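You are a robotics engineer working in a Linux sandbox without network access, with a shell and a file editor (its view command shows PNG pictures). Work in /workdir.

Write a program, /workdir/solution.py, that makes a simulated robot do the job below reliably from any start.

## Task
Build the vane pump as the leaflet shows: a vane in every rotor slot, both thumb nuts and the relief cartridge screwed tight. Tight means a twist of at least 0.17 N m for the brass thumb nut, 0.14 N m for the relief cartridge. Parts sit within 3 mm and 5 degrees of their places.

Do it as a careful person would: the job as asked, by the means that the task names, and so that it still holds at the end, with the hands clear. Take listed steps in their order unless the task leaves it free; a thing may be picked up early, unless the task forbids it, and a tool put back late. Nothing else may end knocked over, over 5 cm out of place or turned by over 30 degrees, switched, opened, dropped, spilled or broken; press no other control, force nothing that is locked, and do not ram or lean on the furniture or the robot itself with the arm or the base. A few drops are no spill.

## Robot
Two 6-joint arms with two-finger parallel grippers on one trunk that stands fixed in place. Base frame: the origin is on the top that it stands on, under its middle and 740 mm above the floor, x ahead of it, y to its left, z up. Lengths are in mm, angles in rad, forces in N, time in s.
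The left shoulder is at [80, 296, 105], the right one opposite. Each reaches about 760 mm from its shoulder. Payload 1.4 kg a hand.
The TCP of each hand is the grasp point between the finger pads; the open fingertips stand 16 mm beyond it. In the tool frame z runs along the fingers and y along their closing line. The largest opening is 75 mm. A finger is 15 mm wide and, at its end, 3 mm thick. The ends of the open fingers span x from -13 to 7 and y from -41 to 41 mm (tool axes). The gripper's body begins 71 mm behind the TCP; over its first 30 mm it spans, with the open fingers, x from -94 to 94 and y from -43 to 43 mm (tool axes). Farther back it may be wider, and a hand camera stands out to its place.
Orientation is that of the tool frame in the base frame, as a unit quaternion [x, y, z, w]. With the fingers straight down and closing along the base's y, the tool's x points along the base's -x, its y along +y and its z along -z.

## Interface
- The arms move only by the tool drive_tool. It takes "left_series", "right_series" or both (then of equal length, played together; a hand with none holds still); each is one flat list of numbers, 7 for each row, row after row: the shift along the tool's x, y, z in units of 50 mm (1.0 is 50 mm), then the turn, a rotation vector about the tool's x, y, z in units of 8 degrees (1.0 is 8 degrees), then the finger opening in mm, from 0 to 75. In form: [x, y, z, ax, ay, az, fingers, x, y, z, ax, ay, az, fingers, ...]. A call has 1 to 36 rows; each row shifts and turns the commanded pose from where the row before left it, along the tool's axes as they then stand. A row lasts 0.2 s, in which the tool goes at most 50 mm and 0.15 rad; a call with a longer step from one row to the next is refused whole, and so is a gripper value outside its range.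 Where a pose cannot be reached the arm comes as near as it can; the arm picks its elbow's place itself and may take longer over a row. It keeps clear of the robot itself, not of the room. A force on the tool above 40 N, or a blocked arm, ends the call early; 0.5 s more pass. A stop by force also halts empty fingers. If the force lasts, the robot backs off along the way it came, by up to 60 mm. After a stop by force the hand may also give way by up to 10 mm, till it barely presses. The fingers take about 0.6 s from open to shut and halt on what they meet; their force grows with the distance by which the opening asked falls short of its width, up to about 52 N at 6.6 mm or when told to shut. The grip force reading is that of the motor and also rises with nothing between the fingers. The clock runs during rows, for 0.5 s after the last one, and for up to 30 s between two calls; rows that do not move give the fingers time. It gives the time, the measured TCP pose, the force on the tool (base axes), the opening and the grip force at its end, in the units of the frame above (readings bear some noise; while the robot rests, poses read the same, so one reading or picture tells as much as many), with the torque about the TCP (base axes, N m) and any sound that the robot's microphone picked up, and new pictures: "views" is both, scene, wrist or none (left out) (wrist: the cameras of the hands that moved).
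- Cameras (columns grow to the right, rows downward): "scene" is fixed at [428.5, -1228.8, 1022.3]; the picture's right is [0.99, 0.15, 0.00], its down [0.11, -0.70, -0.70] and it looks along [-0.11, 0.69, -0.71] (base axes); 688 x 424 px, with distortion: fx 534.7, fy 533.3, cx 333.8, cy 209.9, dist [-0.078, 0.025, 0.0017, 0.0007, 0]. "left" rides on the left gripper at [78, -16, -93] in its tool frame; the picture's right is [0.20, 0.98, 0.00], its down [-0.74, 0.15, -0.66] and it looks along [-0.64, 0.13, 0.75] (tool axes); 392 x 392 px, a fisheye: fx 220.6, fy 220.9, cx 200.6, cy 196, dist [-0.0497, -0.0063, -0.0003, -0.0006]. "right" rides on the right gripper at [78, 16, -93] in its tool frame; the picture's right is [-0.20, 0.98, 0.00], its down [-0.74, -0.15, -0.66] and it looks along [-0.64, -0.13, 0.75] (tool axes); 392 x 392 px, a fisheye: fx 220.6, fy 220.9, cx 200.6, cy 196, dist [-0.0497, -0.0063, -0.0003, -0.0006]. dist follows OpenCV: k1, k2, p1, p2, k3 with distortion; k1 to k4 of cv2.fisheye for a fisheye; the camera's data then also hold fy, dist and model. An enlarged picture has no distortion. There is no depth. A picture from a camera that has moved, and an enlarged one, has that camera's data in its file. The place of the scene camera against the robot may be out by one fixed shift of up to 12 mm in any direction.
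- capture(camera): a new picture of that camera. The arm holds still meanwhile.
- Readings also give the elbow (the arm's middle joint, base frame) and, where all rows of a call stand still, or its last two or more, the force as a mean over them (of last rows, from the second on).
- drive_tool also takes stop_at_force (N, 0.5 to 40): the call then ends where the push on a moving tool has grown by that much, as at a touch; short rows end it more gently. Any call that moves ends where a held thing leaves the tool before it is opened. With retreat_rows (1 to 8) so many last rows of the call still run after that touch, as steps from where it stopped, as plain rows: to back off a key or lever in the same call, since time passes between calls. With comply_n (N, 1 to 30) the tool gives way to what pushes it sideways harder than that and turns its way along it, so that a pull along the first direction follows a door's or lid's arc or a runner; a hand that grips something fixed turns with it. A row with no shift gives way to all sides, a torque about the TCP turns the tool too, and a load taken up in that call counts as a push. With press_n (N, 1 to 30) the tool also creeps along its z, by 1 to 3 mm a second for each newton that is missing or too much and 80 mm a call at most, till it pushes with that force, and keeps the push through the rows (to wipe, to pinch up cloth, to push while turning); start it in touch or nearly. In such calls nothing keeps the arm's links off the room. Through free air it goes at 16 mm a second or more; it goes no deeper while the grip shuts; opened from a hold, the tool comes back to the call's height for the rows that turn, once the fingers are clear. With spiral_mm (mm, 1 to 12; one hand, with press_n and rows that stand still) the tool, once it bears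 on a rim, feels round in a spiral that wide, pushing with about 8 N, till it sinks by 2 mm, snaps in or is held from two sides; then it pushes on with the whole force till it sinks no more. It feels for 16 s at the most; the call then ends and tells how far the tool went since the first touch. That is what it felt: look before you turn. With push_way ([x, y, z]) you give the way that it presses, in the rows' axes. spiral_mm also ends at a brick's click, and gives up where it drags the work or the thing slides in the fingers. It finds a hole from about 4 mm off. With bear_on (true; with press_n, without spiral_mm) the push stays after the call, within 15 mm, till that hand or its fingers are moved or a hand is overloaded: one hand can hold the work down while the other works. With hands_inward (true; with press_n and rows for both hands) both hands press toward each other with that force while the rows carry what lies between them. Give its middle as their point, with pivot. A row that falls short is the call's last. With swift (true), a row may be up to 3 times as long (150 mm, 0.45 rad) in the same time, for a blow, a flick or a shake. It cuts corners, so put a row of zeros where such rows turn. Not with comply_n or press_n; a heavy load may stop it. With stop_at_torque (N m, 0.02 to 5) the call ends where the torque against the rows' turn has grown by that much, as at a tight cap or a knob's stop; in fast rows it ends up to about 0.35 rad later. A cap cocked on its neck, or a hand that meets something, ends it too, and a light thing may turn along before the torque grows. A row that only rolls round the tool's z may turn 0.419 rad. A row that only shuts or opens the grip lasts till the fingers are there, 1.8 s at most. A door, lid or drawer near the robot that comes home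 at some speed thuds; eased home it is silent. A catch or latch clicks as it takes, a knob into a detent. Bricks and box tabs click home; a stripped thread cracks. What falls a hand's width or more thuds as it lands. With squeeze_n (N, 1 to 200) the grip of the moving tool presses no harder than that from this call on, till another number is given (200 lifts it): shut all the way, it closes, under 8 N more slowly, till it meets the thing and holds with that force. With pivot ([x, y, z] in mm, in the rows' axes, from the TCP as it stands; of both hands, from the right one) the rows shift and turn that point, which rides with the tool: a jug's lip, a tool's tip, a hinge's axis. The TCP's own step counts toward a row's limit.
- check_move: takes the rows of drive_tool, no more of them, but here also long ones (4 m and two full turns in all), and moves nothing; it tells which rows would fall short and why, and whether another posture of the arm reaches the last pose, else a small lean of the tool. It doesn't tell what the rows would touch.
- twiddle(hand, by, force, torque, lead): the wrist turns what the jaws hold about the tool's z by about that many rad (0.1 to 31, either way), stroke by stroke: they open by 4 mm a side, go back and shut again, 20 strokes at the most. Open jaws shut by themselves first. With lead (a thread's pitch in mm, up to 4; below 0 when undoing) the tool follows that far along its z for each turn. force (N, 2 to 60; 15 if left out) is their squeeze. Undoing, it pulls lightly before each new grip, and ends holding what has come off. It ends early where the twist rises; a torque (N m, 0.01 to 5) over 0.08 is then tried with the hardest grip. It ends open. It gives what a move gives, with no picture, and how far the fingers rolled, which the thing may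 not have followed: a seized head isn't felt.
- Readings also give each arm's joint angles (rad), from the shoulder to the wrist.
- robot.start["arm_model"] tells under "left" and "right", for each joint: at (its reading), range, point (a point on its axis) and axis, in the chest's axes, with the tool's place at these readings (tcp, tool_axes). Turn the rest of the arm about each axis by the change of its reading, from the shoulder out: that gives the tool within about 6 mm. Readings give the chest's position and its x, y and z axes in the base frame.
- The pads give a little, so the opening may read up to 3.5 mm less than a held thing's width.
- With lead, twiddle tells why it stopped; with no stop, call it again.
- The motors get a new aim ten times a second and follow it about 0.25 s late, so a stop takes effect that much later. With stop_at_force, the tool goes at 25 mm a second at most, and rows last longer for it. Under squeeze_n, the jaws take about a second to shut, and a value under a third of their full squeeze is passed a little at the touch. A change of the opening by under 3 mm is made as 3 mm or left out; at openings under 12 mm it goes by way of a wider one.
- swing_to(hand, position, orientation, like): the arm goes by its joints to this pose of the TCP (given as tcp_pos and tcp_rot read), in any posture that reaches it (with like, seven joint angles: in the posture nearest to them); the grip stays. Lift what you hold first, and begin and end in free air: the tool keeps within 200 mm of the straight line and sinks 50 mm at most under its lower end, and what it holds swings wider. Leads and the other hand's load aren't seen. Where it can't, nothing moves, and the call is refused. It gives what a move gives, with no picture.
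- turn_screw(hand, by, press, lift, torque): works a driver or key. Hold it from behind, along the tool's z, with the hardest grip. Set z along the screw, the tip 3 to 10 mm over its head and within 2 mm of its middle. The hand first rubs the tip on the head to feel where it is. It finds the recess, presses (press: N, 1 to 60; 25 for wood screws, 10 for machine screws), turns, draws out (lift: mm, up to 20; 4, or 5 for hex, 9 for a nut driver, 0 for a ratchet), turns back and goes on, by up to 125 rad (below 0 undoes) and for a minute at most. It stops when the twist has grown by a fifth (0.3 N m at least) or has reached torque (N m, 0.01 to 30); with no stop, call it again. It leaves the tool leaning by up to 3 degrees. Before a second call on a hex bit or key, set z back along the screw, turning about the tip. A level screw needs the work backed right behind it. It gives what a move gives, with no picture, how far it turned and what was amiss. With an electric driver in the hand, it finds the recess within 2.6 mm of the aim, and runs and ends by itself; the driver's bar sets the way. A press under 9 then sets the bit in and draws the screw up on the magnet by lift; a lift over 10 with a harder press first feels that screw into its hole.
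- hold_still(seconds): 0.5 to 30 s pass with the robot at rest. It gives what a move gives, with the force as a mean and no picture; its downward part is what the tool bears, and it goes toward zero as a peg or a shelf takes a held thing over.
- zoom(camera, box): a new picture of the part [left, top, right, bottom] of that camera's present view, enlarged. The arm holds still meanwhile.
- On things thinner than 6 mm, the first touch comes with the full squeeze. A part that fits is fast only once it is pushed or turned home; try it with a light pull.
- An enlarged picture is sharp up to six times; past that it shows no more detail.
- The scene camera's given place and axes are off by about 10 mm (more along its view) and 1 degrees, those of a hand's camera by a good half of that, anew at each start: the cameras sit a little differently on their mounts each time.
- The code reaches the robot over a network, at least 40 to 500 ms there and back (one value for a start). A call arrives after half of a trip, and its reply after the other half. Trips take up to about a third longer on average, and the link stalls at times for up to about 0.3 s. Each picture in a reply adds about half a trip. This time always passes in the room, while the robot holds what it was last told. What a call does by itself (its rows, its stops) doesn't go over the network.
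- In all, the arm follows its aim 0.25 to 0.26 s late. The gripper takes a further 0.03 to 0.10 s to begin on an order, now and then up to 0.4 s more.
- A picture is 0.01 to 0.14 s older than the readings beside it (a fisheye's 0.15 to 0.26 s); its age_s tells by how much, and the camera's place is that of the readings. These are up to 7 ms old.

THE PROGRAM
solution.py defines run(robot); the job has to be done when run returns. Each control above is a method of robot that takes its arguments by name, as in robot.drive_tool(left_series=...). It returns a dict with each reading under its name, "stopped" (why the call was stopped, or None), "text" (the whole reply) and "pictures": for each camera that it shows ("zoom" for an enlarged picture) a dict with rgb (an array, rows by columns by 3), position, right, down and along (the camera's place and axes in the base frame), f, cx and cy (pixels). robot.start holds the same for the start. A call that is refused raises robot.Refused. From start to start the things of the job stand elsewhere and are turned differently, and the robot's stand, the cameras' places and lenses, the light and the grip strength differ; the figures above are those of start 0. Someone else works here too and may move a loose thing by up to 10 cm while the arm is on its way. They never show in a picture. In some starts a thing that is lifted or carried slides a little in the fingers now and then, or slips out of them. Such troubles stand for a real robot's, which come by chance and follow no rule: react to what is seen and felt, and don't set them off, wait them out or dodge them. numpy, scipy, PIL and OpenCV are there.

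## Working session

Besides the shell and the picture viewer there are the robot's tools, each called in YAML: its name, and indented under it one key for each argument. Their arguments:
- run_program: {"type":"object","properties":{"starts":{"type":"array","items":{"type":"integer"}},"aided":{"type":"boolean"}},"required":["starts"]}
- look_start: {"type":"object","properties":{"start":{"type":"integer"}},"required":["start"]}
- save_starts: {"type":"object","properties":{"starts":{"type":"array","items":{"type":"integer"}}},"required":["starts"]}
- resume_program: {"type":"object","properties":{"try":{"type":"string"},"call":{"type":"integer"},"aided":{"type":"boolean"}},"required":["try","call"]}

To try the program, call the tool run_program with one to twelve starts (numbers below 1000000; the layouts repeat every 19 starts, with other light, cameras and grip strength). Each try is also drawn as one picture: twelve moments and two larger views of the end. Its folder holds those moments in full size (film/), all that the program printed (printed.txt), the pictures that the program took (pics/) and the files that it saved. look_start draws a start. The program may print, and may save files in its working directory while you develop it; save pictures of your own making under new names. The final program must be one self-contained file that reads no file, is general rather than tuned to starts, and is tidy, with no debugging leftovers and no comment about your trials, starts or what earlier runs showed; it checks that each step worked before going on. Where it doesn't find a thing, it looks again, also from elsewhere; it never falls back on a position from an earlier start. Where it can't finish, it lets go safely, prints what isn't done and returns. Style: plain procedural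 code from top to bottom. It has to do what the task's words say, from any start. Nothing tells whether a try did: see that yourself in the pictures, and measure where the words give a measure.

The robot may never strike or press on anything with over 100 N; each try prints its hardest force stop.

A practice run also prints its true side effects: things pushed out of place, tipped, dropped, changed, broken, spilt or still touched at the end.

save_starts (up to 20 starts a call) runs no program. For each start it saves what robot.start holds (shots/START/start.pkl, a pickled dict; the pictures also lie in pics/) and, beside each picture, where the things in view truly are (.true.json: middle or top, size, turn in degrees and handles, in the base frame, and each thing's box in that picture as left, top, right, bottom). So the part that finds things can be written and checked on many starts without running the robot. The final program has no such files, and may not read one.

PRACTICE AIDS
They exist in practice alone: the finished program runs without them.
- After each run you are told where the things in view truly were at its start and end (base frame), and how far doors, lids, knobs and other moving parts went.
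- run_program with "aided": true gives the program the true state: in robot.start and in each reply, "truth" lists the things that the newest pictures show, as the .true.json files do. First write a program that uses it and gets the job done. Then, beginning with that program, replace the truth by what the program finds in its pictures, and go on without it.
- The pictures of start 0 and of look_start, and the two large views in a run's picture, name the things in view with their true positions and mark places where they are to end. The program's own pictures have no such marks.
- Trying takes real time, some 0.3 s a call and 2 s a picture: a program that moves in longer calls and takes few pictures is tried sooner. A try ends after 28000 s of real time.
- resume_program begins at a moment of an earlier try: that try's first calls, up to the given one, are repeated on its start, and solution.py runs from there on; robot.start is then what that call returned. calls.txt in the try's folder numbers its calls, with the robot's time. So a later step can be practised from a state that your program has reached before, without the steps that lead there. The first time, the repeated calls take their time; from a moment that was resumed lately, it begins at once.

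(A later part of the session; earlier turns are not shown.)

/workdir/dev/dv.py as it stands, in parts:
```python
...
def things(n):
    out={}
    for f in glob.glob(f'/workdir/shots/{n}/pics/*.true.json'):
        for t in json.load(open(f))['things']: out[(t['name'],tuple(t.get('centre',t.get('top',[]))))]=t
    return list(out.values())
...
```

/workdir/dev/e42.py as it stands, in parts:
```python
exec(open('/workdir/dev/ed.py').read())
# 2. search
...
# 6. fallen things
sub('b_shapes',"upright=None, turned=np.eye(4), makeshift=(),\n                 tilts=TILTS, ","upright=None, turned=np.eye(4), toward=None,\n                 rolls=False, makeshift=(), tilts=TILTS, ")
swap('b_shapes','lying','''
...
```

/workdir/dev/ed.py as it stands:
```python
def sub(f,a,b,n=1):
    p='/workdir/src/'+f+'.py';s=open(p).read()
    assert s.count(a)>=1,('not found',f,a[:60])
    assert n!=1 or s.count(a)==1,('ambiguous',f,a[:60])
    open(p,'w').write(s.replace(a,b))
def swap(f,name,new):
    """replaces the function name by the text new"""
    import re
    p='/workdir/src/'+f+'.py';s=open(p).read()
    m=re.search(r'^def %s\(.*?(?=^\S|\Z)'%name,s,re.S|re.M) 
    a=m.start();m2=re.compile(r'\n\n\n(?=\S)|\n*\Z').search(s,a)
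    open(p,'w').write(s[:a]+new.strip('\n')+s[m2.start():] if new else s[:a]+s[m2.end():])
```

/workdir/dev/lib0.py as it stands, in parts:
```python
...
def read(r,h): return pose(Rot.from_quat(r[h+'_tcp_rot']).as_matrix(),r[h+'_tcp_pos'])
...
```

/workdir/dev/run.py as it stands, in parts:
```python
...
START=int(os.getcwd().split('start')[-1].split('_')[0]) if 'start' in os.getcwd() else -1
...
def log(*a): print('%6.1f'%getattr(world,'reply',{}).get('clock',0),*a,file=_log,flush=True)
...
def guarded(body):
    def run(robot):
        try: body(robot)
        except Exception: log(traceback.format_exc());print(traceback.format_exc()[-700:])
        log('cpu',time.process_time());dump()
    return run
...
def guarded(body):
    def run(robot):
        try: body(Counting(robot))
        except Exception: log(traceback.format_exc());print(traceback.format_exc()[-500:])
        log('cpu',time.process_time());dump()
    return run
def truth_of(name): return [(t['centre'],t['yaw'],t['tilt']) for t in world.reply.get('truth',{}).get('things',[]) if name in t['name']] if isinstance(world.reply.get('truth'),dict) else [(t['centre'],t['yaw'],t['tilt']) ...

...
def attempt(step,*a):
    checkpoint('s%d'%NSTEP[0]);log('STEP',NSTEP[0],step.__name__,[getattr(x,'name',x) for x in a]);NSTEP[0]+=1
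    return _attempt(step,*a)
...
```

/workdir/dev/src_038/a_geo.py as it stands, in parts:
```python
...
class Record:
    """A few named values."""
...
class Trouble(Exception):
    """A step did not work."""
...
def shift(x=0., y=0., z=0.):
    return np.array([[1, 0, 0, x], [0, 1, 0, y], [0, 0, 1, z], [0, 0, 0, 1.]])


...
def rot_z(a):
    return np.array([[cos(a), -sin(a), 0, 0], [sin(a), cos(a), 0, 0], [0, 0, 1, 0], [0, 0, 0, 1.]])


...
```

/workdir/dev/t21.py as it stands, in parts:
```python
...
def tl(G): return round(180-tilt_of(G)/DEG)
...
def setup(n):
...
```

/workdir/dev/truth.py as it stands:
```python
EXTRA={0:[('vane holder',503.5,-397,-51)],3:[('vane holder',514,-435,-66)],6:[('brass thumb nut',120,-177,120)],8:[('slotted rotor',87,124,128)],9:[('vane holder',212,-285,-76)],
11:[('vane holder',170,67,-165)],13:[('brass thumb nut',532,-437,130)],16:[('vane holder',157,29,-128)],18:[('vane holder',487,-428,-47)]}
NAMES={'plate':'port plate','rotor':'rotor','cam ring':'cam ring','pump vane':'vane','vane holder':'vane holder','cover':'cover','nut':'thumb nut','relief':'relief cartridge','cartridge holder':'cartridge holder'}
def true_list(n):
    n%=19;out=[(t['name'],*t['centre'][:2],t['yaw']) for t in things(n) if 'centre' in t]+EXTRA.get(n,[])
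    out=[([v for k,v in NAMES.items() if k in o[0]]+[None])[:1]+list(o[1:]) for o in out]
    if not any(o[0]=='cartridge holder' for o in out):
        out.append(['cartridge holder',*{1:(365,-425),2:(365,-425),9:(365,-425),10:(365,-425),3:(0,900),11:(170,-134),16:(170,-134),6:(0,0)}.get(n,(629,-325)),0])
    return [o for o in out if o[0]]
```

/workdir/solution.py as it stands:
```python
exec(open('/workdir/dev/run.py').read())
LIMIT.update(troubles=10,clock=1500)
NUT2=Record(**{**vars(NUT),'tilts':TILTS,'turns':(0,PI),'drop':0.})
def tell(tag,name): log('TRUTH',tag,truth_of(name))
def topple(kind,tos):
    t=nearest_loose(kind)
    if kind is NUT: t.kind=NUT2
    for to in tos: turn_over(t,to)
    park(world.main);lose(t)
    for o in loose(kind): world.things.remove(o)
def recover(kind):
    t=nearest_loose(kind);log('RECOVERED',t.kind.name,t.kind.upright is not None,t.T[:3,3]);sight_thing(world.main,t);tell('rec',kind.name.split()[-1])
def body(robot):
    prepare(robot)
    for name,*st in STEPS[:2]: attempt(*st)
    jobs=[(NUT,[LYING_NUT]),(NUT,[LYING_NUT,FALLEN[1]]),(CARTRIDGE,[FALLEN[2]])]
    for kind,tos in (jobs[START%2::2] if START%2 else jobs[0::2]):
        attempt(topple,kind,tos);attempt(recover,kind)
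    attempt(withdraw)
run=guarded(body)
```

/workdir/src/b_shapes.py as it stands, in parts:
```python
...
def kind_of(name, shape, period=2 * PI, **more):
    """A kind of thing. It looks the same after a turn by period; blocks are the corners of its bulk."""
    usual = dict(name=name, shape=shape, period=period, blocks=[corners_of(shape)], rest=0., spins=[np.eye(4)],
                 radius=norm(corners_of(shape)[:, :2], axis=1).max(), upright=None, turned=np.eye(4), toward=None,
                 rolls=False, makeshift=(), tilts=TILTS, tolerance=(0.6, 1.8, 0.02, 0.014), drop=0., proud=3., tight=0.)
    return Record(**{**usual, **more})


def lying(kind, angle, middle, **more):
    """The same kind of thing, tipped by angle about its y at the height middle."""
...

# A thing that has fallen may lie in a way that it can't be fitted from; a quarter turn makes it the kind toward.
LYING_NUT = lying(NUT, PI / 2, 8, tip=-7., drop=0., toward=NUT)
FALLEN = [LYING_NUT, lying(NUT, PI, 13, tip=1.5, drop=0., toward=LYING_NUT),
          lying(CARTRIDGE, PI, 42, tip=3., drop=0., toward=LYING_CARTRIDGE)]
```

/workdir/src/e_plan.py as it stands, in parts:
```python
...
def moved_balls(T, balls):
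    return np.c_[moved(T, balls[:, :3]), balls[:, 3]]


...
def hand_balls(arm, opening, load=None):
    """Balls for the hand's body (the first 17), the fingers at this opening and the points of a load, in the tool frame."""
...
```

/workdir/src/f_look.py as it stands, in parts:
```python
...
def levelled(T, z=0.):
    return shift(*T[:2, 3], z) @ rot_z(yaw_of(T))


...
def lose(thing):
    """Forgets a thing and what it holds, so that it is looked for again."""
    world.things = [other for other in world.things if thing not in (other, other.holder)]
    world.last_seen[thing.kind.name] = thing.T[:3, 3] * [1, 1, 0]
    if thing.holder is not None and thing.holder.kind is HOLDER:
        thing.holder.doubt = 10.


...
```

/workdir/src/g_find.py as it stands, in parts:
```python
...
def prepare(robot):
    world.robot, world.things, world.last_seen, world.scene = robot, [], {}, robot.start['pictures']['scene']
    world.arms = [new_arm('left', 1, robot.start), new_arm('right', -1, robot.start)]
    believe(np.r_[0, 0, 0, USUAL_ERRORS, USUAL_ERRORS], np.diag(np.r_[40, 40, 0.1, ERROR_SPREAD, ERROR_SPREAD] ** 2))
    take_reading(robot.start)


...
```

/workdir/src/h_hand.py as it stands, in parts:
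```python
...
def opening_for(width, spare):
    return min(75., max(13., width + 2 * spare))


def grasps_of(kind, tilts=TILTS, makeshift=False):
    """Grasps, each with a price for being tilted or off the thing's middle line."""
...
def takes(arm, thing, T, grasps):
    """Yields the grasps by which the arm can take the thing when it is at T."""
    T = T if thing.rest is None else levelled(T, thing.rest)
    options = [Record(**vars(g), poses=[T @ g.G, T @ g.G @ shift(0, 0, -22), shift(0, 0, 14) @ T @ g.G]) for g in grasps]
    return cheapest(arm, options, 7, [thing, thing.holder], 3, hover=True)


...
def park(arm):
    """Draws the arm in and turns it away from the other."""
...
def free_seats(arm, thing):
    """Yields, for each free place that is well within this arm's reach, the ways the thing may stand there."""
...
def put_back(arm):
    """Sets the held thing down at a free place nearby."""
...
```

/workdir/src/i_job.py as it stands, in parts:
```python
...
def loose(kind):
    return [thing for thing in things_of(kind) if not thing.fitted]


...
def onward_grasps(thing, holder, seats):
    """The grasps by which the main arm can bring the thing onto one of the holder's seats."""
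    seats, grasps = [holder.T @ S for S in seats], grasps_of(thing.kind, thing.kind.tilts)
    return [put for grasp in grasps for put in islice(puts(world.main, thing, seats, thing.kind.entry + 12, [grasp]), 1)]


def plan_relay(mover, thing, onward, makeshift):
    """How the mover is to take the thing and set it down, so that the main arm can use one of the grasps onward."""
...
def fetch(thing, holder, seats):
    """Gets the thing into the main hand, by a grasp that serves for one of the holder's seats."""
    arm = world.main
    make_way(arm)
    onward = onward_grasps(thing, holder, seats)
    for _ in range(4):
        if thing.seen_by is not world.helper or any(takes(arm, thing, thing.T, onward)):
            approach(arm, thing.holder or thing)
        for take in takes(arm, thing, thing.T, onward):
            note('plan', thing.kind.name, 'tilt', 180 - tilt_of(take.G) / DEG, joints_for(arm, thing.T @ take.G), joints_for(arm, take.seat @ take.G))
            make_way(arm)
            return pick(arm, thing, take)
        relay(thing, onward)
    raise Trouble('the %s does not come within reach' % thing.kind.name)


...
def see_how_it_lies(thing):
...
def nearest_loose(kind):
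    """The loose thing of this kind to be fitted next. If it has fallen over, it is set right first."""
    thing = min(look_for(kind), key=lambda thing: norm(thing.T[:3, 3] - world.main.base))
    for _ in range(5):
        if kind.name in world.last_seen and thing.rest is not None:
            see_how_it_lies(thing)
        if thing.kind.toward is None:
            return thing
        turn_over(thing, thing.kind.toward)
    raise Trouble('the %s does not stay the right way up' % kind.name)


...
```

```bash
cd /workdir; for d in runs/040_*; do echo == $d; awk '/STEP 2/{p=1} p' $d/log.txt | grep -v "dip \|CHECKPOINT\| pump " | cut -c1-175 | head -70; done
```

```text
== runs/040_start0
 106.2 STEP 2 topple ['thumb nut', [<recmod.Record object at 0x7fad202def30>]]
 112.7 #27 thumb nut r f1070 score 0.41 len 1409 [ 2.58 -0.19 -0.06 -0.16 -0.19 -0.01]
 112.7 #28 vane holder r f622 score 0.51 len 1334 [ 2.06 -2.47 -1.77 -0.27  2.29 -1.15]
 197.9 #35 thumb nut l f1462 score 0.34 len 1302 [-1.31  0.83  0.94  0.22  0.2   0.27]
 210.5 TROUBLE no arm can fetch the thumb nut
 210.5     relay:129 < fetch:144 < turn_over:152 < topple:8 < attempt:49
 246.0 TROUBLE no arm can fetch the thumb nut
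 246.0     relay:129 < fetch:144 < turn_over:152 < topple:8 < attempt:49
 282.2 TROUBLE no arm can fetch the thumb nut
 282.2     relay:129 < fetch:144 < turn_over:152 < topple:8 < attempt:49
 318.4 TROUBLE no arm can fetch the thumb nut
 318.4     relay:129 < fetch:144 < turn_over:152 < topple:8 < attempt:49
 353.8 TROUBLE no arm can fetch the thumb nut
 353.8     relay:129 < fetch:144 < turn_over:152 < topple:8 < attempt:49
 389.8 TROUBLE no arm can fetch the thumb nut
 389.8     relay:129 < fetch:144 < turn_over:152 < topple:8 < attempt:49
 426.5 TROUBLE no arm can fetch the thumb nut
 426.5     relay:129 < fetch:144 < turn_over:152 < topple:8 < attempt:49
 426.5 STEP 3 recover ['thumb nut']
 426.5 RECOVERED thumb nut False [ 357.58 -395.66    0.53]
 426.5 #36 thumb nut r f1462 score 0.41 len 1300 [-1.79 -0.13 -0.23 -0.33 -0.08 -0.21]
 426.5 TRUTH rec [([519.0, -596.0, 7.0], 36.0, 0), ([356.0, -396.0, 7.0], -148.0, 0)]
 426.5 STEP 4 topple ['relief cartridge', [<recmod.Record object at 0x7fad202df890>]]
 465.3 #37 relief cartridge r f751 score 0.51 len 1280 [-2.7   3.83 -1.34  4.57 -0.09 -0.12]
 465.3 #38 cartridge holder r f1021 score 0.77 len 814 [ 0.5   2.47 -0.86 -0.21 -0.26  0.31]
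 531.4 #39 relief cartridge l f1432 score 0.42 len 1652 [-3.2  -0.1   0.04  4.24  0.18  0.54]
 540.7 TROUBLE no arm can fetch the relief cartridge
 540.7     relay:129 < fetch:144 < turn_over:152 < topple:8 < attempt:49
 597.9 TROUBLE no arm can fetch the relief cartridge
 597.9     relay:129 < fetch:144 < turn_over:152 < topple:8 < attempt:49
 655.8 TROUBLE no arm can fetch the relief cartridge
 655.8     relay:129 < fetch:144 < turn_over:152 < topple:8 < attempt:49
 655.8 Traceback (most recent call last):
  File "/workdir/src/k_run.py", line 49, in attempt
    step(*arguments)
    ~~~~^^^^^^^^^^^^
  File "solution.py", line 8, in topple
    for to in tos: turn_over(t,to)
                   ~~~~~~~~~^^^^^^
  File "/workdir/src/i_job.py", line 152, in turn_over
    fetch(thing, Record(T=np.eye(4)), seats)
    ~~~~~^^^^^^^^^^^^^^^^^^^^^^^^^^^^^^^^^^^
  File "/workdir/src/i_job.py", line 144, in fetch
    relay(thing, onward)
    ~~~~~^^^^^^^^^^^^^^^
  File "/workdir/src/i_job.py", line 129, in relay
    raise Trouble('no arm can fetch the ' + thing.kind.name)
<run_path>.Trouble: no arm can fetch the relief cartridge

During handling of the above exception, another exception occurred:

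Traceback (most recent call last):
  File "<string>", line 75, in run
  File "solution.py", line 18, in body
    attempt(topple,kind,tos);attempt(recover,kind)
    ~~~~~~~^^^^^^^^^^^^^^^^^
  File "<string>", line 84, in attempt
  File "/workdir/src/k_run.py", line 52, in attempt
    note('TROUBLE', trouble)
    ~~~~^^^^^^^^^^^^^^^^^^^^
  File "<string>", line 100, in note
<run_path>.Abort: dev abort

 655.8 cpu 199.316886849
== runs/040_start11
 126.2 STEP 2 topple ['thumb nut', [<recmod.Record object at 0x7fe5ac0def30>, <recmod.Record object at 0x7fe5ac0df350>]]
 138.2 #34 thumb nut l f950 score 0.36 len 1292 [-0.77 -1.52  2.7  -0.33  0.69  0.07]
 138.2 #35 vane holder l f150 score 0.45 len 1671 [ 2.22 -3.2  -0.1  -0.89  0.72  0.  ]
 232.2 #42 thumb nut r f1462 score 0.42 len 1255 [-0.63  1.41  1.97  0.48 -0.83  0.08]
 243.1 TROUBLE no arm can fetch the thumb nut
 243.1     relay:129 < fetch:144 < turn_over:152 < topple:8 < attempt:49
 266.6 TROUBLE no arm can fetch the thumb nut
 266.6     relay:129 < fetch:144 < turn_over:152 < topple:8 < attempt:49
 290.3 TROUBLE no arm can fetch the thumb nut
 290.3     relay:129 < fetch:144 < turn_over:152 < topple:8 < attempt:49
 314.2 TROUBLE no arm can fetch the thumb nut
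 314.2     relay:129 < fetch:144 < turn_over:152 < topple:8 < attempt:49
 337.8 TROUBLE no arm can fetch the thumb nut
 337.8     relay:129 < fetch:144 < turn_over:152 < topple:8 < attempt:49
 361.7 TROUBLE no arm can fetch the thumb nut
 361.7     relay:129 < fetch:144 < turn_over:152 < topple:8 < attempt:49
 386.1 TROUBLE no arm can fetch the thumb nut
 386.1     relay:129 < fetch:144 < turn_over:152 < topple:8 < attempt:49
 386.1 STEP 3 recover ['thumb nut']
 386.1 RECOVERED thumb nut False [55.79 95.48  2.71]
 386.1 #43 thumb nut l f427 score 0.00 len 0 [-12.53  -9.34  -2.68   0.05   0.18   0.  ]
 386.1 TRUTH rec [([52.0, 94.0, 7.0], -25.0, 0), ([375.0, -91.0, 7.0], 33.0, 0)]
 386.1 STEP 4 withdraw []
 410.7 cpu 67.380761643
== runs/040_start2
 203.3 STEP 2 topple ['thumb nut', [<recmod.Record object at 0x7f11c9bcaf30>]]
 212.7 #43 thumb nut r f1074 score 0.36 len 1437 [ 2.75 -1.62 -0.02 -0.54  0.25  0.43]
 212.7 #44 vane holder r f184 score 0.45 len 1593 [-4.17 -1.28  0.43  0.67  0.66  0.52]
 212.7 #45 thumb nut r f1244 score 0.37 len 1551 [-5.85 28.89 -0.07 -0.67  0.26 -0.58]
 252.8 #46 thumb nut l f1462 score 0.42 len 875 [ 1.56 -2.66  0.85  0.63 -0.34  0.62]
 262.7 TROUBLE no arm can fetch the thumb nut
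 262.7     relay:129 < fetch:144 < turn_over:152 < topple:8 < attempt:49
 295.4 #47 wide r f206 score 0.00 len 0 [0. 0. 0. 0. 0. 0.]
 295.4 #48 ? thumb nut r f1462 score 0.39 len 1433 [-1.66 -3.73  0.97 -0.48  0.04  4.89]
 299.7 #49 wide r f206 score 0.00 len 0 [0. 0. 0. 0. 0. 0.]
 299.7 #50 ? thumb nut r f1051 score 0.11 len 1765 [ -4.37 -14.05  -2.3    0.02   0.17  13.09]
 303.8 #51 wide r f206 score 0.00 len 0 [0. 0. 0. 0. 0. 0.]
 303.8 #52 ? thumb nut r f1462 score 0.05 len 1673 [ 4.73  5.24  3.15  0.19 -0.49 10.49]
 312.3 #53 wide r f206 score 0.00 len 0 [0. 0. 0. 0. 0. 0.]
 315.9 #54 wide r f206 score 0.00 len 0 [0. 0. 0. 0. 0. 0.]
 319.4 #55 wide r f206 score 0.00 len 0 [0. 0. 0. 0. 0. 0.]
 323.1 #56 wide r f206 score 0.00 len 0 [0. 0. 0. 0. 0. 0.]
 330.8 #57 wide r f206 score 0.00 len 0 [0. 0. 0. 0. 0. 0.]
 335.1 #58 thumb nut r f1087 score 0.35 len 1443 [ 1.77  0.07  0.03 -0.47  0.31  0.36]
 375.3 #59 thumb nut l f1462 score 0.39 len 1280 [ 2.54 -2.36  0.19  0.67 -0.23  0.34]
 385.4 TROUBLE no arm can fetch the thumb nut
 385.4     relay:129 < fetch:144 < turn_over:152 < topple:8 < attempt:49
 416.9 TROUBLE no arm can fetch the thumb nut
 416.9     relay:129 < fetch:144 < turn_over:152 < topple:8 < attempt:49
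 448.0 TROUBLE no arm can fetch the thumb nut
 448.0     relay:129 < fetch:144 < turn_over:152 < topple:8 < attempt:49
 479.5 TROUBLE no arm can fetch the thumb nut
 479.5     relay:129 < fetch:144 < turn_over:152 < topple:8 < attempt:49
 511.4 TROUBLE no arm can fetch the thumb nut
 511.4     relay:129 < fetch:144 < turn_over:152 < topple:8 < attempt:49
 543.8 TROUBLE no arm can fetch the thumb nut
 543.8     relay:129 < fetch:144 < turn_over:152 < topple:8 < attempt:49
 543.8 STEP 3 recover ['thumb nut']
 543.8 RECOVERED thumb nut False [ 332.22 -389.58    0.23]
 543.8 #60 thumb nut r f1462 score 0.40 len 1519 [-4.1   2.4   0.23 -0.75  0.22 -0.61]
 543.8 TRUTH rec [([98.0, -175.0, 7.0], 14.0, 0), ([328.0, -386.0, 7.0], -163.0, 0)]
 543.8 STEP 4 topple ['relief cartridge', [<recmod.Record object at 0x7f11c9bcb890>]]
 576.8 #61 relief cartridge r f932 score 0.49 len 1682 [ -5.98  -0.47   4.02 -12.08  -0.29   0.28]
 581.5 TROUBLE no arm can fetch the relief cartridge
 581.5     relay:129 < fetch:144 < turn_over:152 < topple:8 < attempt:49
 634.8 TROUBLE no arm can fetch the relief cartridge
 634.8     relay:129 < fetch:144 < turn_over:152 < topple:8 < attempt:49
 689.4 TROUBLE no arm can fetch the relief cartridge
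 689.4     relay:129 < fetch:144 < turn_over:152 < topple:8 < attempt:49
 689.4 Traceback (most recent call last):
  File "/workdir/src/k_run.py", line 49, in attempt
    step(*arguments)
    ~~~~^^^^^^^^^^^^
  File "solution.py", line 8, in topple
    for to in tos: turn_over(t,to)
                   ~~~~~~~~~^^^^^^
  File "/workdir/src/i_job.py", line 152, in turn_over
    fetch(thing, Record(T=np.eye(4)), seats)
    ~~~~~^^^^^^^^^^^^^^^^^^^^^^^^^^^^^^^^^^^
  File "/workdir/src/i_job.py", line 144, in fetch
    relay(thing, onward)
    ~~~~~^^^^^^^^^^^^^^^
  File "/workdir/src/i_job.py", line 129, in relay
    raise Trouble('no arm can fetch the ' + thing.kind.name)
<run_path>.Trouble: no arm can fetch the relief cartridge

During handling of the above exception, another exception occurred:

Traceback (most recent call last):
  File "<string>", line 75, in run
  File "solution.py", line 18, in body
    attempt(topple,kind,tos);attempt(recover,kind)
    ~~~~~~~^^^^^^^^^^^^^^^^^
  File "<string>", line 84, in attempt
  File "/workdir/src/k_run.py", line 52, in attempt
== runs/040_start3
 119.8 STEP 2 topple ['thumb nut', [<recmod.Record object at 0x7f7cee14ef30>, <recmod.Record object at 0x7f7cee14f350>]]
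 124.3 #34 thumb nut r f953 score 0.42 len 1258 [ 2.96 -0.99 -0.64 -0.35 -0.07 14.74]
 124.3 #35 vane holder r f527 score 0.69 len 1163 [-0.81 -0.4  -0.71  0.1   0.25  0.04]
 197.6 #42 thumb nut l f1462 score 0.43 len 1532 [-1.67 -1.43  0.7   0.62 -0.1  -1.36]
 208.2 TROUBLE no arm can fetch the thumb nut
 208.2     relay:129 < fetch:144 < turn_over:152 < topple:8 < attempt:49
 230.9 TROUBLE no arm can fetch the thumb nut
 230.9     relay:129 < fetch:144 < turn_over:152 < topple:8 < attempt:49
 254.2 TROUBLE no arm can fetch the thumb nut
 254.2     relay:129 < fetch:144 < turn_over:152 < topple:8 < attempt:49
 277.6 TROUBLE no arm can fetch the thumb nut
 277.6     relay:129 < fetch:144 < turn_over:152 < topple:8 < attempt:49
 301.6 TROUBLE no arm can fetch the thumb nut
 301.6     relay:129 < fetch:144 < turn_over:152 < topple:8 < attempt:49
 324.4 TROUBLE no arm can fetch the thumb nut
 324.4     relay:129 < fetch:144 < turn_over:152 < topple:8 < attempt:49
 347.0 TROUBLE no arm can fetch the thumb nut
 347.0     relay:129 < fetch:144 < turn_over:152 < topple:8 < attempt:49
 347.0 STEP 3 recover ['thumb nut']
 347.0 RECOVERED thumb nut False [ 451.27 -312.4     0.16]
 347.0 #43 thumb nut r f1462 score 0.47 len 1311 [-0.74 -1.52 -1.07 -0.47  0.63 14.85]
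 347.0 TRUTH rec [([451.0, -310.0, 7.0], 122.0, 0), ([685.0, -285.0, 7.0], -46.0, 0)]
 347.0 STEP 4 withdraw []
 369.8 cpu 118.67916659
```

```bash
cd /workdir; cat > dev/t40.py <<'EOF'
__name__='x'
exec(open('/workdir/dev/t21.py').read())
setup(0);arm=world.main
for k in FALLEN+[LYING_CARTRIDGE,NUT]:
    out=[]
    for tilt in (-52,-50,-48,-46,-44,-42,-40,-35,35,40,42,44,46,48,50,52):
        g=grasps_of(k,(tilt*DEG,))[0]
        b=moved_balls(shift(0,0,k.rest)@g.G,hand_balls(arm,opening_for(k.width,7)))
        out.append('%d:%.1f'%(tilt,(b[:,2]-b[:,3]).min()))
    print(k.name,k.rolls,' '.join(out))
EOF
python dev/t40.py
```

```text
thumb nut True -52:-9.0 -50:-4.4 -48:0.1 -46:4.6 -44:5.8 -42:5.8 -40:5.8 -35:5.8 35:4.8 40:-1.0 42:-4.8 44:-8.6 46:-12.4 48:-16.2 50:-19.9 52:-23.6
thumb nut False -52:-12.9 -50:-8.4 -48:-3.8 -46:0.7 -44:1.8 -42:1.8 -40:1.8 -35:1.8 35:0.9 40:-5.0 42:-8.8 44:-12.5 46:-16.3 48:-20.1 50:-23.9 52:-27.6
relief cartridge False -52:-11.5 -50:-7.0 -48:-2.4 -46:2.1 -44:3.2 -42:3.2 -40:3.2 -35:3.2 35:2.3 40:-3.6 42:-7.4 44:-11.2 46:-14.9 48:-18.7 50:-22.5 52:-26.2
relief cartridge True -52:-8.5 -50:-3.9 -48:0.6 -46:5.1 -44:6.3 -42:6.3 -40:6.3 -35:6.3 35:5.3 40:-0.5 42:-4.3 44:-8.1 46:-11.9 48:-15.7 50:-19.4 52:-23.1
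thumb nut False -52:-11.0 -50:-6.4 -48:-1.9 -46:2.6 -44:3.8 -42:3.8 -40:3.8 -35:3.8 35:2.8 40:-3.0 42:-6.8 44:-10.6 46:-14.4 48:-18.2 50:-21.9 52:-25.6
```

```bash
cd /workdir; cat > dev/e43.py <<'EOF'
exec(open('/workdir/dev/ed.py').read())
sub('b_shapes',"turned=np.eye(4), toward=None,\n                 rolls=False, makeshift=(), tilts=TILTS, ","turned=np.eye(4), rolls=False,\n                 makeshift=(), tilts=TILTS, ")
sub('b_shapes','''# A thing that has fallen may lie in a way that it can't be fitted from; a quarter turn makes it the kind toward.
LYING_NUT = lying(NUT, PI / 2, 8, tip=-7., drop=0., toward=NUT)
FALLEN = [LYING_NUT, lying(NUT, PI, 13, tip=1.5, drop=0., toward=LYING_NUT),
          lying(CARTRIDGE, PI, 42, tip=3., drop=0., toward=LYING_CARTRIDGE)]''',
'''# A thing that has fallen may lie in one of these ways, which it can't be fitted from.
FALLEN = [lying(NUT, PI / 2, 8, tip=-7., drop=0.), lying(NUT, PI, 13, tip=1.5, drop=0.),
          lying(CARTRIDGE, PI, 42, tip=3., drop=0.)]''')
swap('i_job','turn_over','''
def turn_over(thing, angle=-75 * DEG):
    """Takes a thing that has fallen over, and sets it down so far tipped that it settles a quarter turn further."""
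    tipped = lying(thing.kind, angle, 0)
    seats = [levelled(seat, tipped.rest) for ways in islice(free_seats(world.main, thing), 6) for seat in ways]
    fetch(thing, Record(T=np.eye(4)), [seat @ tipped.turned for seat in seats])
    thing.kind, thing.in_hand = tipped, thing.in_hand @ inv(tipped.turned)
    put_back(world.main)
''')
sub('i_job','''        if thing.kind.toward is None:
            return thing
        turn_over(thing, thing.kind.toward)''','''        if thing.kind not in FALLEN:
            return thing
        turn_over(thing)''')
sub('i_job','''    onward = onward_grasps(thing, holder, seats)
    for _ in range(4):''','''    onward = onward_grasps(thing, holder, seats)
    if not onward:
        raise Trouble('the hand cannot get at the place for the ' + thing.kind.name)
    for _ in range(4):''')
EOF
python dev/e43.py
cat > dev/t41.py <<'EOF'
__name__='x'
exec(open('/workdir/dev/t21.py').read())
NUT2=Record(**{**vars(NUT),'tilts':TILTS,'turns':(0,PI),'drop':0.})
LC2=Record(**{**vars(LYING_CARTRIDGE),'drop':0.})
for n in (0,3,11,2):
  for k,a in [(k,-75) for k in FALLEN]+[(NUT2,75),(FALLEN[0],75),(LC2,75)]:
    setup(n);arm=world.main;t0=time.time()
    thing=loose(k)[-1];thing.kind=k;thing.rest=k.rest;T0=thing.T
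    tipped=lying(k,a*DEG,0)
    seats=[levelled(seat,tipped.rest)@tipped.turned for ways in islice(free_seats(arm,thing),6) for seat in ways]
    onward=onward_grasps(thing,Record(T=np.eye(4)),seats);t1=time.time()-t0
    out=[]
    for yaw in range(0,360,60):
        thing.T=levelled(T0,k.rest)@rot_z(yaw*DEG)
        c=next(takes(arm,thing,thing.T,onward),None)
        if c: out.append(str(tl(c.G)))
        else:
            r=min(filter(None,[plan_relay(m,thing,onward,False) for m in world.arms]),key=lambda p:p.price,default=None) if onward else None
            out.append('R' if r else '-')
    print(n,k.name,k.rolls,a,'onward',[tl(g.G) for g in onward],'%.1fs'%t1,out,'%.0fs'%(time.time()-t0),flush=True)
EOF
timeout 560 python dev/t41.py
```

```text
0 thumb nut True -75 onward [28, 35, 40, 44, 40, 44] 0.8s ['40', '35', 'R', 'R', '28', '44'] 6s
0 thumb nut False -75 onward [28, 35, 40, 44, 35, 40, 44] 0.3s ['35', '35', 'R', 'R', '28', '44'] 5s
0 relief cartridge False -75 onward [28, 35, 40, 44, 35, 40, 44] 0.3s ['R', 'R', 'R', 'R', '35', '35'] 6s
0 thumb nut False 75 onward [35, 40, 44, 28, 35, 40, 44] 0.3s ['R', '28', '44', '35', '35', 'R'] 4s
0 thumb nut True 75 onward [40, 44, 35, 40, 44] 0.8s ['R', 'R', '44', '44', '35', 'R'] 7s
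0 relief cartridge True 75 onward [35, 40, 44, 28, 35, 40, 44] 0.8s ['R', '40', '40', '35', 'R', 'R'] 6s
3 thumb nut True -75 onward [28, 35, 40, 44, 40, 44] 0.7s ['-', 'R', '-', '-', '44', '-'] 2s
3 thumb nut False -75 onward [28, 35, 40, 44, 35, 40, 44] 0.3s ['-', 'R', '-', '-', '44', '-'] 2s
3 relief cartridge False -75 onward [28, 35, 40, 44, 35, 40, 44] 0.4s ['R', '-', '44', 'R', '-', 'R'] 4s
3 thumb nut False 75 onward [35, 40, 44, 28, 35, 40, 44] 0.3s ['-', '44', '-', '-', 'R', '-'] 1s
3 thumb nut True 75 onward [40, 44, 28, 35, 40, 44] 0.7s ['-', '44', '-', '-', 'R', '-'] 2s
3 relief cartridge True 75 onward [35, 40, 44, 28, 35, 40, 44] 0.5s ['R', '-', 'R', 'R', '-', '40'] 3s
11 thumb nut True -75 onward [28, 35, 40, 44, 40, 44] 0.8s ['R', '44', '44', 'R', 'R', 'R'] 13s
11 thumb nut False -75 onward [28, 35, 40, 44, 35, 40, 44] 0.3s ['R', '40', '40', 'R', 'R', 'R'] 11s
11 relief cartridge False -75 onward [28, 35, 40, 44, 35, 40, 44] 0.3s ['R', '-', '44', 'R', '-', 'R'] 5s
11 thumb nut False 75 onward [35, 40, 44, 28, 35, 40, 44] 0.5s ['R', 'R', 'R', 'R', '40', '40'] 10s
11 thumb nut True 75 onward [40, 44, 35, 40, 44] 0.9s ['R', 'R', 'R', 'R', '44', '44'] 13s
11 relief cartridge True 75 onward [35, 40, 44, 28, 35, 40, 44] 0.5s ['R', '-', 'R', 'R', '-', '28'] 5s
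2 thumb nut True -75 onward [28, 35, 40, 44, 40, 44] 0.7s ['-', 'R', 'R', '-', '44', '40'] 4s
2 thumb nut False -75 onward [28, 35, 40, 44, 35, 40, 44] 0.4s ['-', 'R', 'R', '-', '44', '40'] 3s
2 relief cartridge False -75 onward [28, 35, 40, 44, 35, 40, 44] 0.3s ['40', '35', 'R', 'R', '35', 'R'] 4s
2 thumb nut False 75 onward [35, 40, 44, 28, 35, 40, 44] 0.3s ['-', '44', '40', '-', 'R', 'R'] 3s
2 thumb nut True 75 onward [40, 44, 35, 40, 44] 0.8s ['-', '44', '40', '-', 'R', 'R'] 5s
2 relief cartridge True 75 onward [35, 40, 44, 28, 35, 40, 44] 0.5s ['R', '35', 'R', '44', '35', 'R'] 5s
```

```bash
cd /workdir; cat > dev/e44.py <<'EOF'
exec(open('/workdir/dev/ed.py').read())
sub('b_shapes','''FALLEN = [lying(NUT, PI / 2, 8, tip=-7., drop=0.), lying(NUT, PI, 13, tip=1.5, drop=0.),
          lying(CARTRIDGE, PI, 42, tip=3., drop=0.)]''',
'''FALLEN = [lying(NUT, PI / 2, 6.5, tip=-7., drop=0., makeshift=[(rot_z(a), 13) for a in (-PI / 2, PI / 2)]),
          lying(NUT, PI, 13, tip=1.5, drop=0., makeshift=[(rot_z(a), 25) for a in NUT.turns]),
          lying(CARTRIDGE, PI, 42, tip=3., drop=0., makeshift=[(rot_z(a), 26) for a in CARTRIDGE.turns])]''')
EOF
python dev/e44.py
cat > dev/probe_fallen.py <<'EOF'
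exec(open('/workdir/dev/run.py').read())
LIMIT.update(troubles=4,clock=1000)
NUT2=Record(**{**vars(NUT),'tilts':TILTS,'turns':(0,PI),'drop':0.})
LC2=Record(**{**vars(LYING_CARTRIDGE),'drop':0.})
def tell(tag,name): log('TRUTH',tag,truth_of(name))
def topple(kind,n):
    t=nearest_loose(kind)
    t.kind=NUT2 if kind is NUT else LC2
    world.last_seen[kind.name]=t.T[:3,3]
    for k in range(n):
        turn_over(t,75*DEG);see_how_it_lies(t);log('LIES',FALLEN.index(t.kind) if t.kind in FALLEN else 'usual',t.T[:3,3]);tell('top',kind.name.split()[-1])
    park(world.main);lose(t)
    for o in loose(kind): world.things.remove(o)
def recover(kind):
    t=nearest_loose(kind);log('RECOVERED',t.kind.name,t.kind.upright is not None,t.T[:3,3]);tell('rec',kind.name.split()[-1])
def body(robot):
    prepare(robot)
    for name,*st in STEPS[:2]: attempt(*st)
    for kind,n in ([(NUT,2)] if START%2 else [(NUT,1),(CARTRIDGE,1)]):
        attempt(topple,kind,n);attempt(recover,kind)
    attempt(withdraw)
run=guarded(body)
EOF
cp dev/probe_fallen.py solution.py
```

```text
(no output)
```

run_program:
  starts: [0,3,11,2]
  aided: true

```text
start 0: the program ran to its end; ended at 481 s after 484 calls; force stops 0; side effects: none; picture: runs/041_start0/film.png
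truly, at the start (base frame, mm): bronze port plate middle [174.0, -200.0, 4.0], turned 32.0 degrees; cam ring middle [303.0, -33.0, 12.0], turned -36.0 degrees; slotted rotor middle [215.0, 68.0, 12.0], turned 0.0 degrees; pump vane middle [450.0, -363.0, 16.0], turned 39.0 degrees; pump vane middle [475.0, -394.0, 16.0], turned 39.0 degrees; pump vane middle [501.0, -425.0, 16.0], turned 39.0 degrees; pump vane middle [526.0, -456.0, 16.0], turned 39.0 degrees; pump vane middle [481.0, -338.0, 16.0], turned 39.0 degrees; pump vane middle [506.0, -368.0, 16.0], turned 39.0 degrees; pump vane middle [532.0, -399.0, 16.0], turned 39.0 degrees; pump vane middle [557.0, -430.0, 16.0], turned 39.0 degrees; clear pump cover middle [147.0, 201.0, 6.0], turned -100.0 degrees; brass thumb nut middle [519.0, -596.0, 7.0], turned 36.0 degrees; brass thumb nut middle [356.0, -396.0, 7.0], turned -148.0 degrees; relief cartridge middle [539.0, -308.0, 13.0], turned 73.0 degrees; leaflet middle [694.0, 227.0, 133.0], turned 135.0 degrees
truly, at the end (base frame, mm): bronze port plate middle [174.0, -200.0, 4.0], turned 32.0 degrees; cam ring middle [303.0, -33.0, 12.0], turned -36.0 degrees; slotted rotor middle [215.0, 68.0, 12.0], turned 0.0 degrees; pump vane middle [450.0, -363.0, 16.0], turned 39.0 degrees; pump vane middle [475.0, -394.0, 16.0], turned 39.0 degrees; pump vane middle [501.0, -425.0, 16.0], turned 39.0 degrees; pump vane middle [526.0, -456.0, 16.0], turned 39.0 degrees; pump vane middle [481.0, -338.0, 16.0], turned 39.0 degrees; pump vane middle [506.0, -368.0, 16.0], turned 39.0 degrees; pump vane middle [532.0, -399.0, 16.0], turned 39.0 degrees; pump vane middle [557.0, -430.0, 16.0], turned 39.0 degrees; clear pump cover middle [147.0, 201.0, 6.0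], turned -100.0 degrees; brass thumb nut middle [519.0, -596.0, 7.0], turned 36.0 degrees; brass thumb nut middle [385.0, -420.0, 7.0], turned -119.0 degrees; relief cartridge middle [280.0, -481.0, 12.0], turned -165.0 degrees; vane holder middle [503.0, -397.0, 6.0], turned -51.0 degrees
Trouble: the thumb nut is not where it was.

start 3: the program ran to its end; ended at 230 s after 131 calls; force stops 0; side effects: none; picture: runs/041_start3/film.png
truly, at the start (base frame, mm): bronze port plate middle [208.0, -247.0, 4.0], turned 46.0 degrees; cam ring middle [240.0, -3.0, 12.0], turned -50.0 degrees; slotted rotor middle [180.0, -85.0, 12.0], turned -17.0 degrees; pump vane middle [471.0, -388.0, 16.0], turned 24.0 degrees; pump vane middle [488.0, -425.0, 16.0], turned 24.0 degrees; pump vane middle [504.0, -461.0, 16.0], turned 24.0 degrees; pump vane middle [520.0, -498.0, 16.0], turned 24.0 degrees; pump vane middle [508.0, -372.0, 16.0], turned 24.0 degrees; pump vane middle [524.0, -409.0, 16.0], turned 24.0 degrees; pump vane middle [541.0, -445.0, 16.0], turned 24.0 degrees; pump vane middle [557.0, -482.0, 16.0], turned 24.0 degrees; clear pump cover middle [76.0, 95.0, 6.0], turned 48.0 degrees; brass thumb nut middle [451.0, -310.0, 7.0], turned 122.0 degrees; brass thumb nut middle [685.0, -285.0, 7.0], turned -46.0 degrees; relief cartridge middle [590.0, -335.0, 13.0], turned -152.0 degrees; leaflet middle [504.0, 4.0, 133.0], turned -48.0 degrees
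truly, at the end (base frame, mm): bronze port plate middle [208.0, -247.0, 4.0], turned 46.0 degrees; cam ring middle [240.0, -3.0, 12.0], turned -50.0 degrees; slotted rotor middle [180.0, -85.0, 12.0], turned -17.0 degrees; pump vane middle [471.0, -388.0, 16.0], turned 24.0 degrees; pump vane middle [488.0, -425.0, 16.0], turned 24.0 degrees; pump vane middle [504.0, -461.0, 16.0], turned 24.0 degrees; pump vane middle [520.0, -498.0, 16.0], turned 24.0 degrees; pump vane middle [508.0, -372.0, 16.0], turned 24.0 degrees; pump vane middle [524.0, -409.0, 16.0], turned 24.0 degrees; pump vane middle [541.0, -445.0, 16.0], turned 24.0 degrees; pump vane middle [557.0, -482.0, 16.0], turned 24.0 degrees; clear pump cover middle [76.0, 95.0, 6.0], turned 48.0 degrees; brass thumb nut middle [377.0, -416.0, 7.0], turned 84.0 degrees; brass thumb nut middle [685.0, -285.0, 7.0], turned -46.0 degrees; relief cartridge middle [590.0, -335.0, 13.0], turned -152.0 degrees; vane holder middle [514.0, -435.0, 6.0], turned -66.0 degrees

start 11: the program ran to its end; ended at 631 s after 360 calls; force stops 0; side effects: none; picture: runs/041_start11/film.png
truly, at the start (base frame, mm): bronze port plate middle [534.0, 279.0, 4.0], turned -139.0 degrees; cam ring middle [473.0, 77.0, 12.0], turned 38.0 degrees; slotted rotor middle [331.0, 306.0, 12.0], turned -43.0 degrees; pump vane middle [223.0, 102.0, 16.0], turned -75.0 degrees; pump vane middle [185.0, 91.0, 16.0], turned -75.0 degrees; pump vane middle [146.0, 81.0, 16.0], turned -75.0 degrees; pump vane middle [107.0, 71.0, 16.0], turned -75.0 degrees; pump vane middle [234.0, 63.0, 16.0], turned -75.0 degrees; pump vane middle [195.0, 53.0, 16.0], turned -75.0 degrees; pump vane middle [156.0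, 43.0, 16.0], turned -75.0 degrees; pump vane middle [118.0, 32.0, 16.0], turned -75.0 degrees; clear pump cover middle [565.0, 444.0, 6.0], turned 73.0 degrees; brass thumb nut middle [52.0, 94.0, 7.0], turned -25.0 degrees; brass thumb nut middle [375.0, -91.0, 7.0], turned 33.0 degrees; relief cartridge middle [30.0, -91.0, 13.0], turned 65.0 degrees; cartridge holder middle [170.0, -134.0, 9.0], turned -135.0 degrees
truly, at the end (base frame, mm): bronze port plate middle [534.0, 279.0, 4.0], turned -139.0 degrees; cam ring middle [473.0, 77.0, 12.0], turned 38.0 degrees; slotted rotor middle [331.0, 306.0, 12.0], turned -43.0 degrees; pump vane middle [223.0, 102.0, 16.0], turned -75.0 degrees; pump vane middle [185.0, 91.0, 16.0], turned -75.0 degrees; pump vane middle [146.0, 81.0, 16.0], turned -75.0 degrees; pump vane middle [107.0, 71.0, 16.0], turned -75.0 degrees; pump vane middle [234.0, 63.0, 16.0], turned -75.0 degrees; pump vane middle [195.0, 53.0, 16.0], turned -75.0 degrees; pump vane middle [156.0, 43.0, 16.0], turned -75.0 degrees; pump vane middle [118.0, 32.0, 16.0], turned -75.0 degrees; clear pump cover middle [565.0, 444.0, 6.0], turned 73.0 degrees; brass thumb nut middle [305.0, 382.0, 7.0], turned -93.0 degrees; relief cartridge middle [30.0, -91.0, 13.0], turned 65.0 degrees; cartridge holder middle [170.0, -134.0, 9.0], turned -135.0 degrees; vane holder middle [170.0, 67.0, 6.0], turned -165.0 degrees
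Trouble: the thumb nut is not where it was.
Trouble: the thumb nut is not where it was.

start 2: the program ran to its end; ended at 507 s after 297 calls; force stops 0; side effects: none; picture: runs/041_start2/film.png
truly, at the start (base frame, mm): bronze port plate middle [125.0, -64.0, 4.0], turned 153.0 degrees; cam ring middle [433.0, -156.0, 12.0], turned -148.0 degrees; slotted rotor middle [369.0, -14.0, 12.0], turned 106.0 degrees; pump vane middle [139.0, -426.0, 16.0], turned 33.0 degrees; pump vane middle [161.0, -460.0, 16.0], turned 33.0 degrees; pump vane middle [182.0, -493.0, 16.0], turned 33.0 degrees; pump vane middle [204.0, -527.0, 16.0], turned 33.0 degrees; pump vane middle [173.0, -404.0, 16.0], turned 33.0 degrees; pump vane middle [194.0, -438.0, 16.0], turned 33.0 degrees; pump vane middle [216.0, -472.0, 16.0], turned 33.0 degrees; pump vane middle [238.0, -505.0, 16.0], turned 33.0 degrees; clear pump cover middle [364.0, 178.0, 6.0], turned 66.0 degrees; brass thumb nut middle [98.0, -175.0, 7.0], turned 14.0 degrees; brass thumb nut middle [328.0, -386.0, 7.0], turned -163.0 degrees; relief cartridge middle [223.0, -640.0, 13.0], turned -35.0 degrees; vane holder middle [188.0, -466.0, 6.0], turned -57.0 degrees
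truly, at the end (base frame, mm): bronze port plate middle [125.0, -64.0, 4.0], turned 153.0 degrees; cam ring middle [433.0, -156.0, 12.0], turned -148.0 degrees; slotted rotor middle [369.0, -14.0, 12.0], turned 106.0 degrees; pump vane middle [139.0, -426.0, 16.0], turned 33.0 degrees; pump vane middle [161.0, -460.0, 16.0], turned 33.0 degrees; pump vane middle [182.0, -493.0, 16.0], turned 33.0 degrees; pump vane middle [204.0, -527.0, 16.0], turned 33.0 degrees; pump vane middle [173.0, -404.0, 16.0], turned 33.0 degrees; pump vane middle [194.0, -438.0, 16.0], turned 33.0 degrees; pump vane middle [216.0, -472.0, 16.0], turned 33.0 degrees; pump vane middle [238.0, -505.0, 16.0], turned 33.0 degrees; clear pump cover middle [364.0, 178.0, 6.0], turned 66.0 degrees; brass thumb nut middle [98.0, -175.0, 7.0], turned 14.0 degrees; brass thumb nut middle [321.0, -346.0, 7.0], turned -158.0 degrees; relief cartridge middle [272.0, -421.0, 12.0], turned 61.0 degrees; vane holder middle [188.0, -466.0, 6.0], turned -57.0 degrees
```

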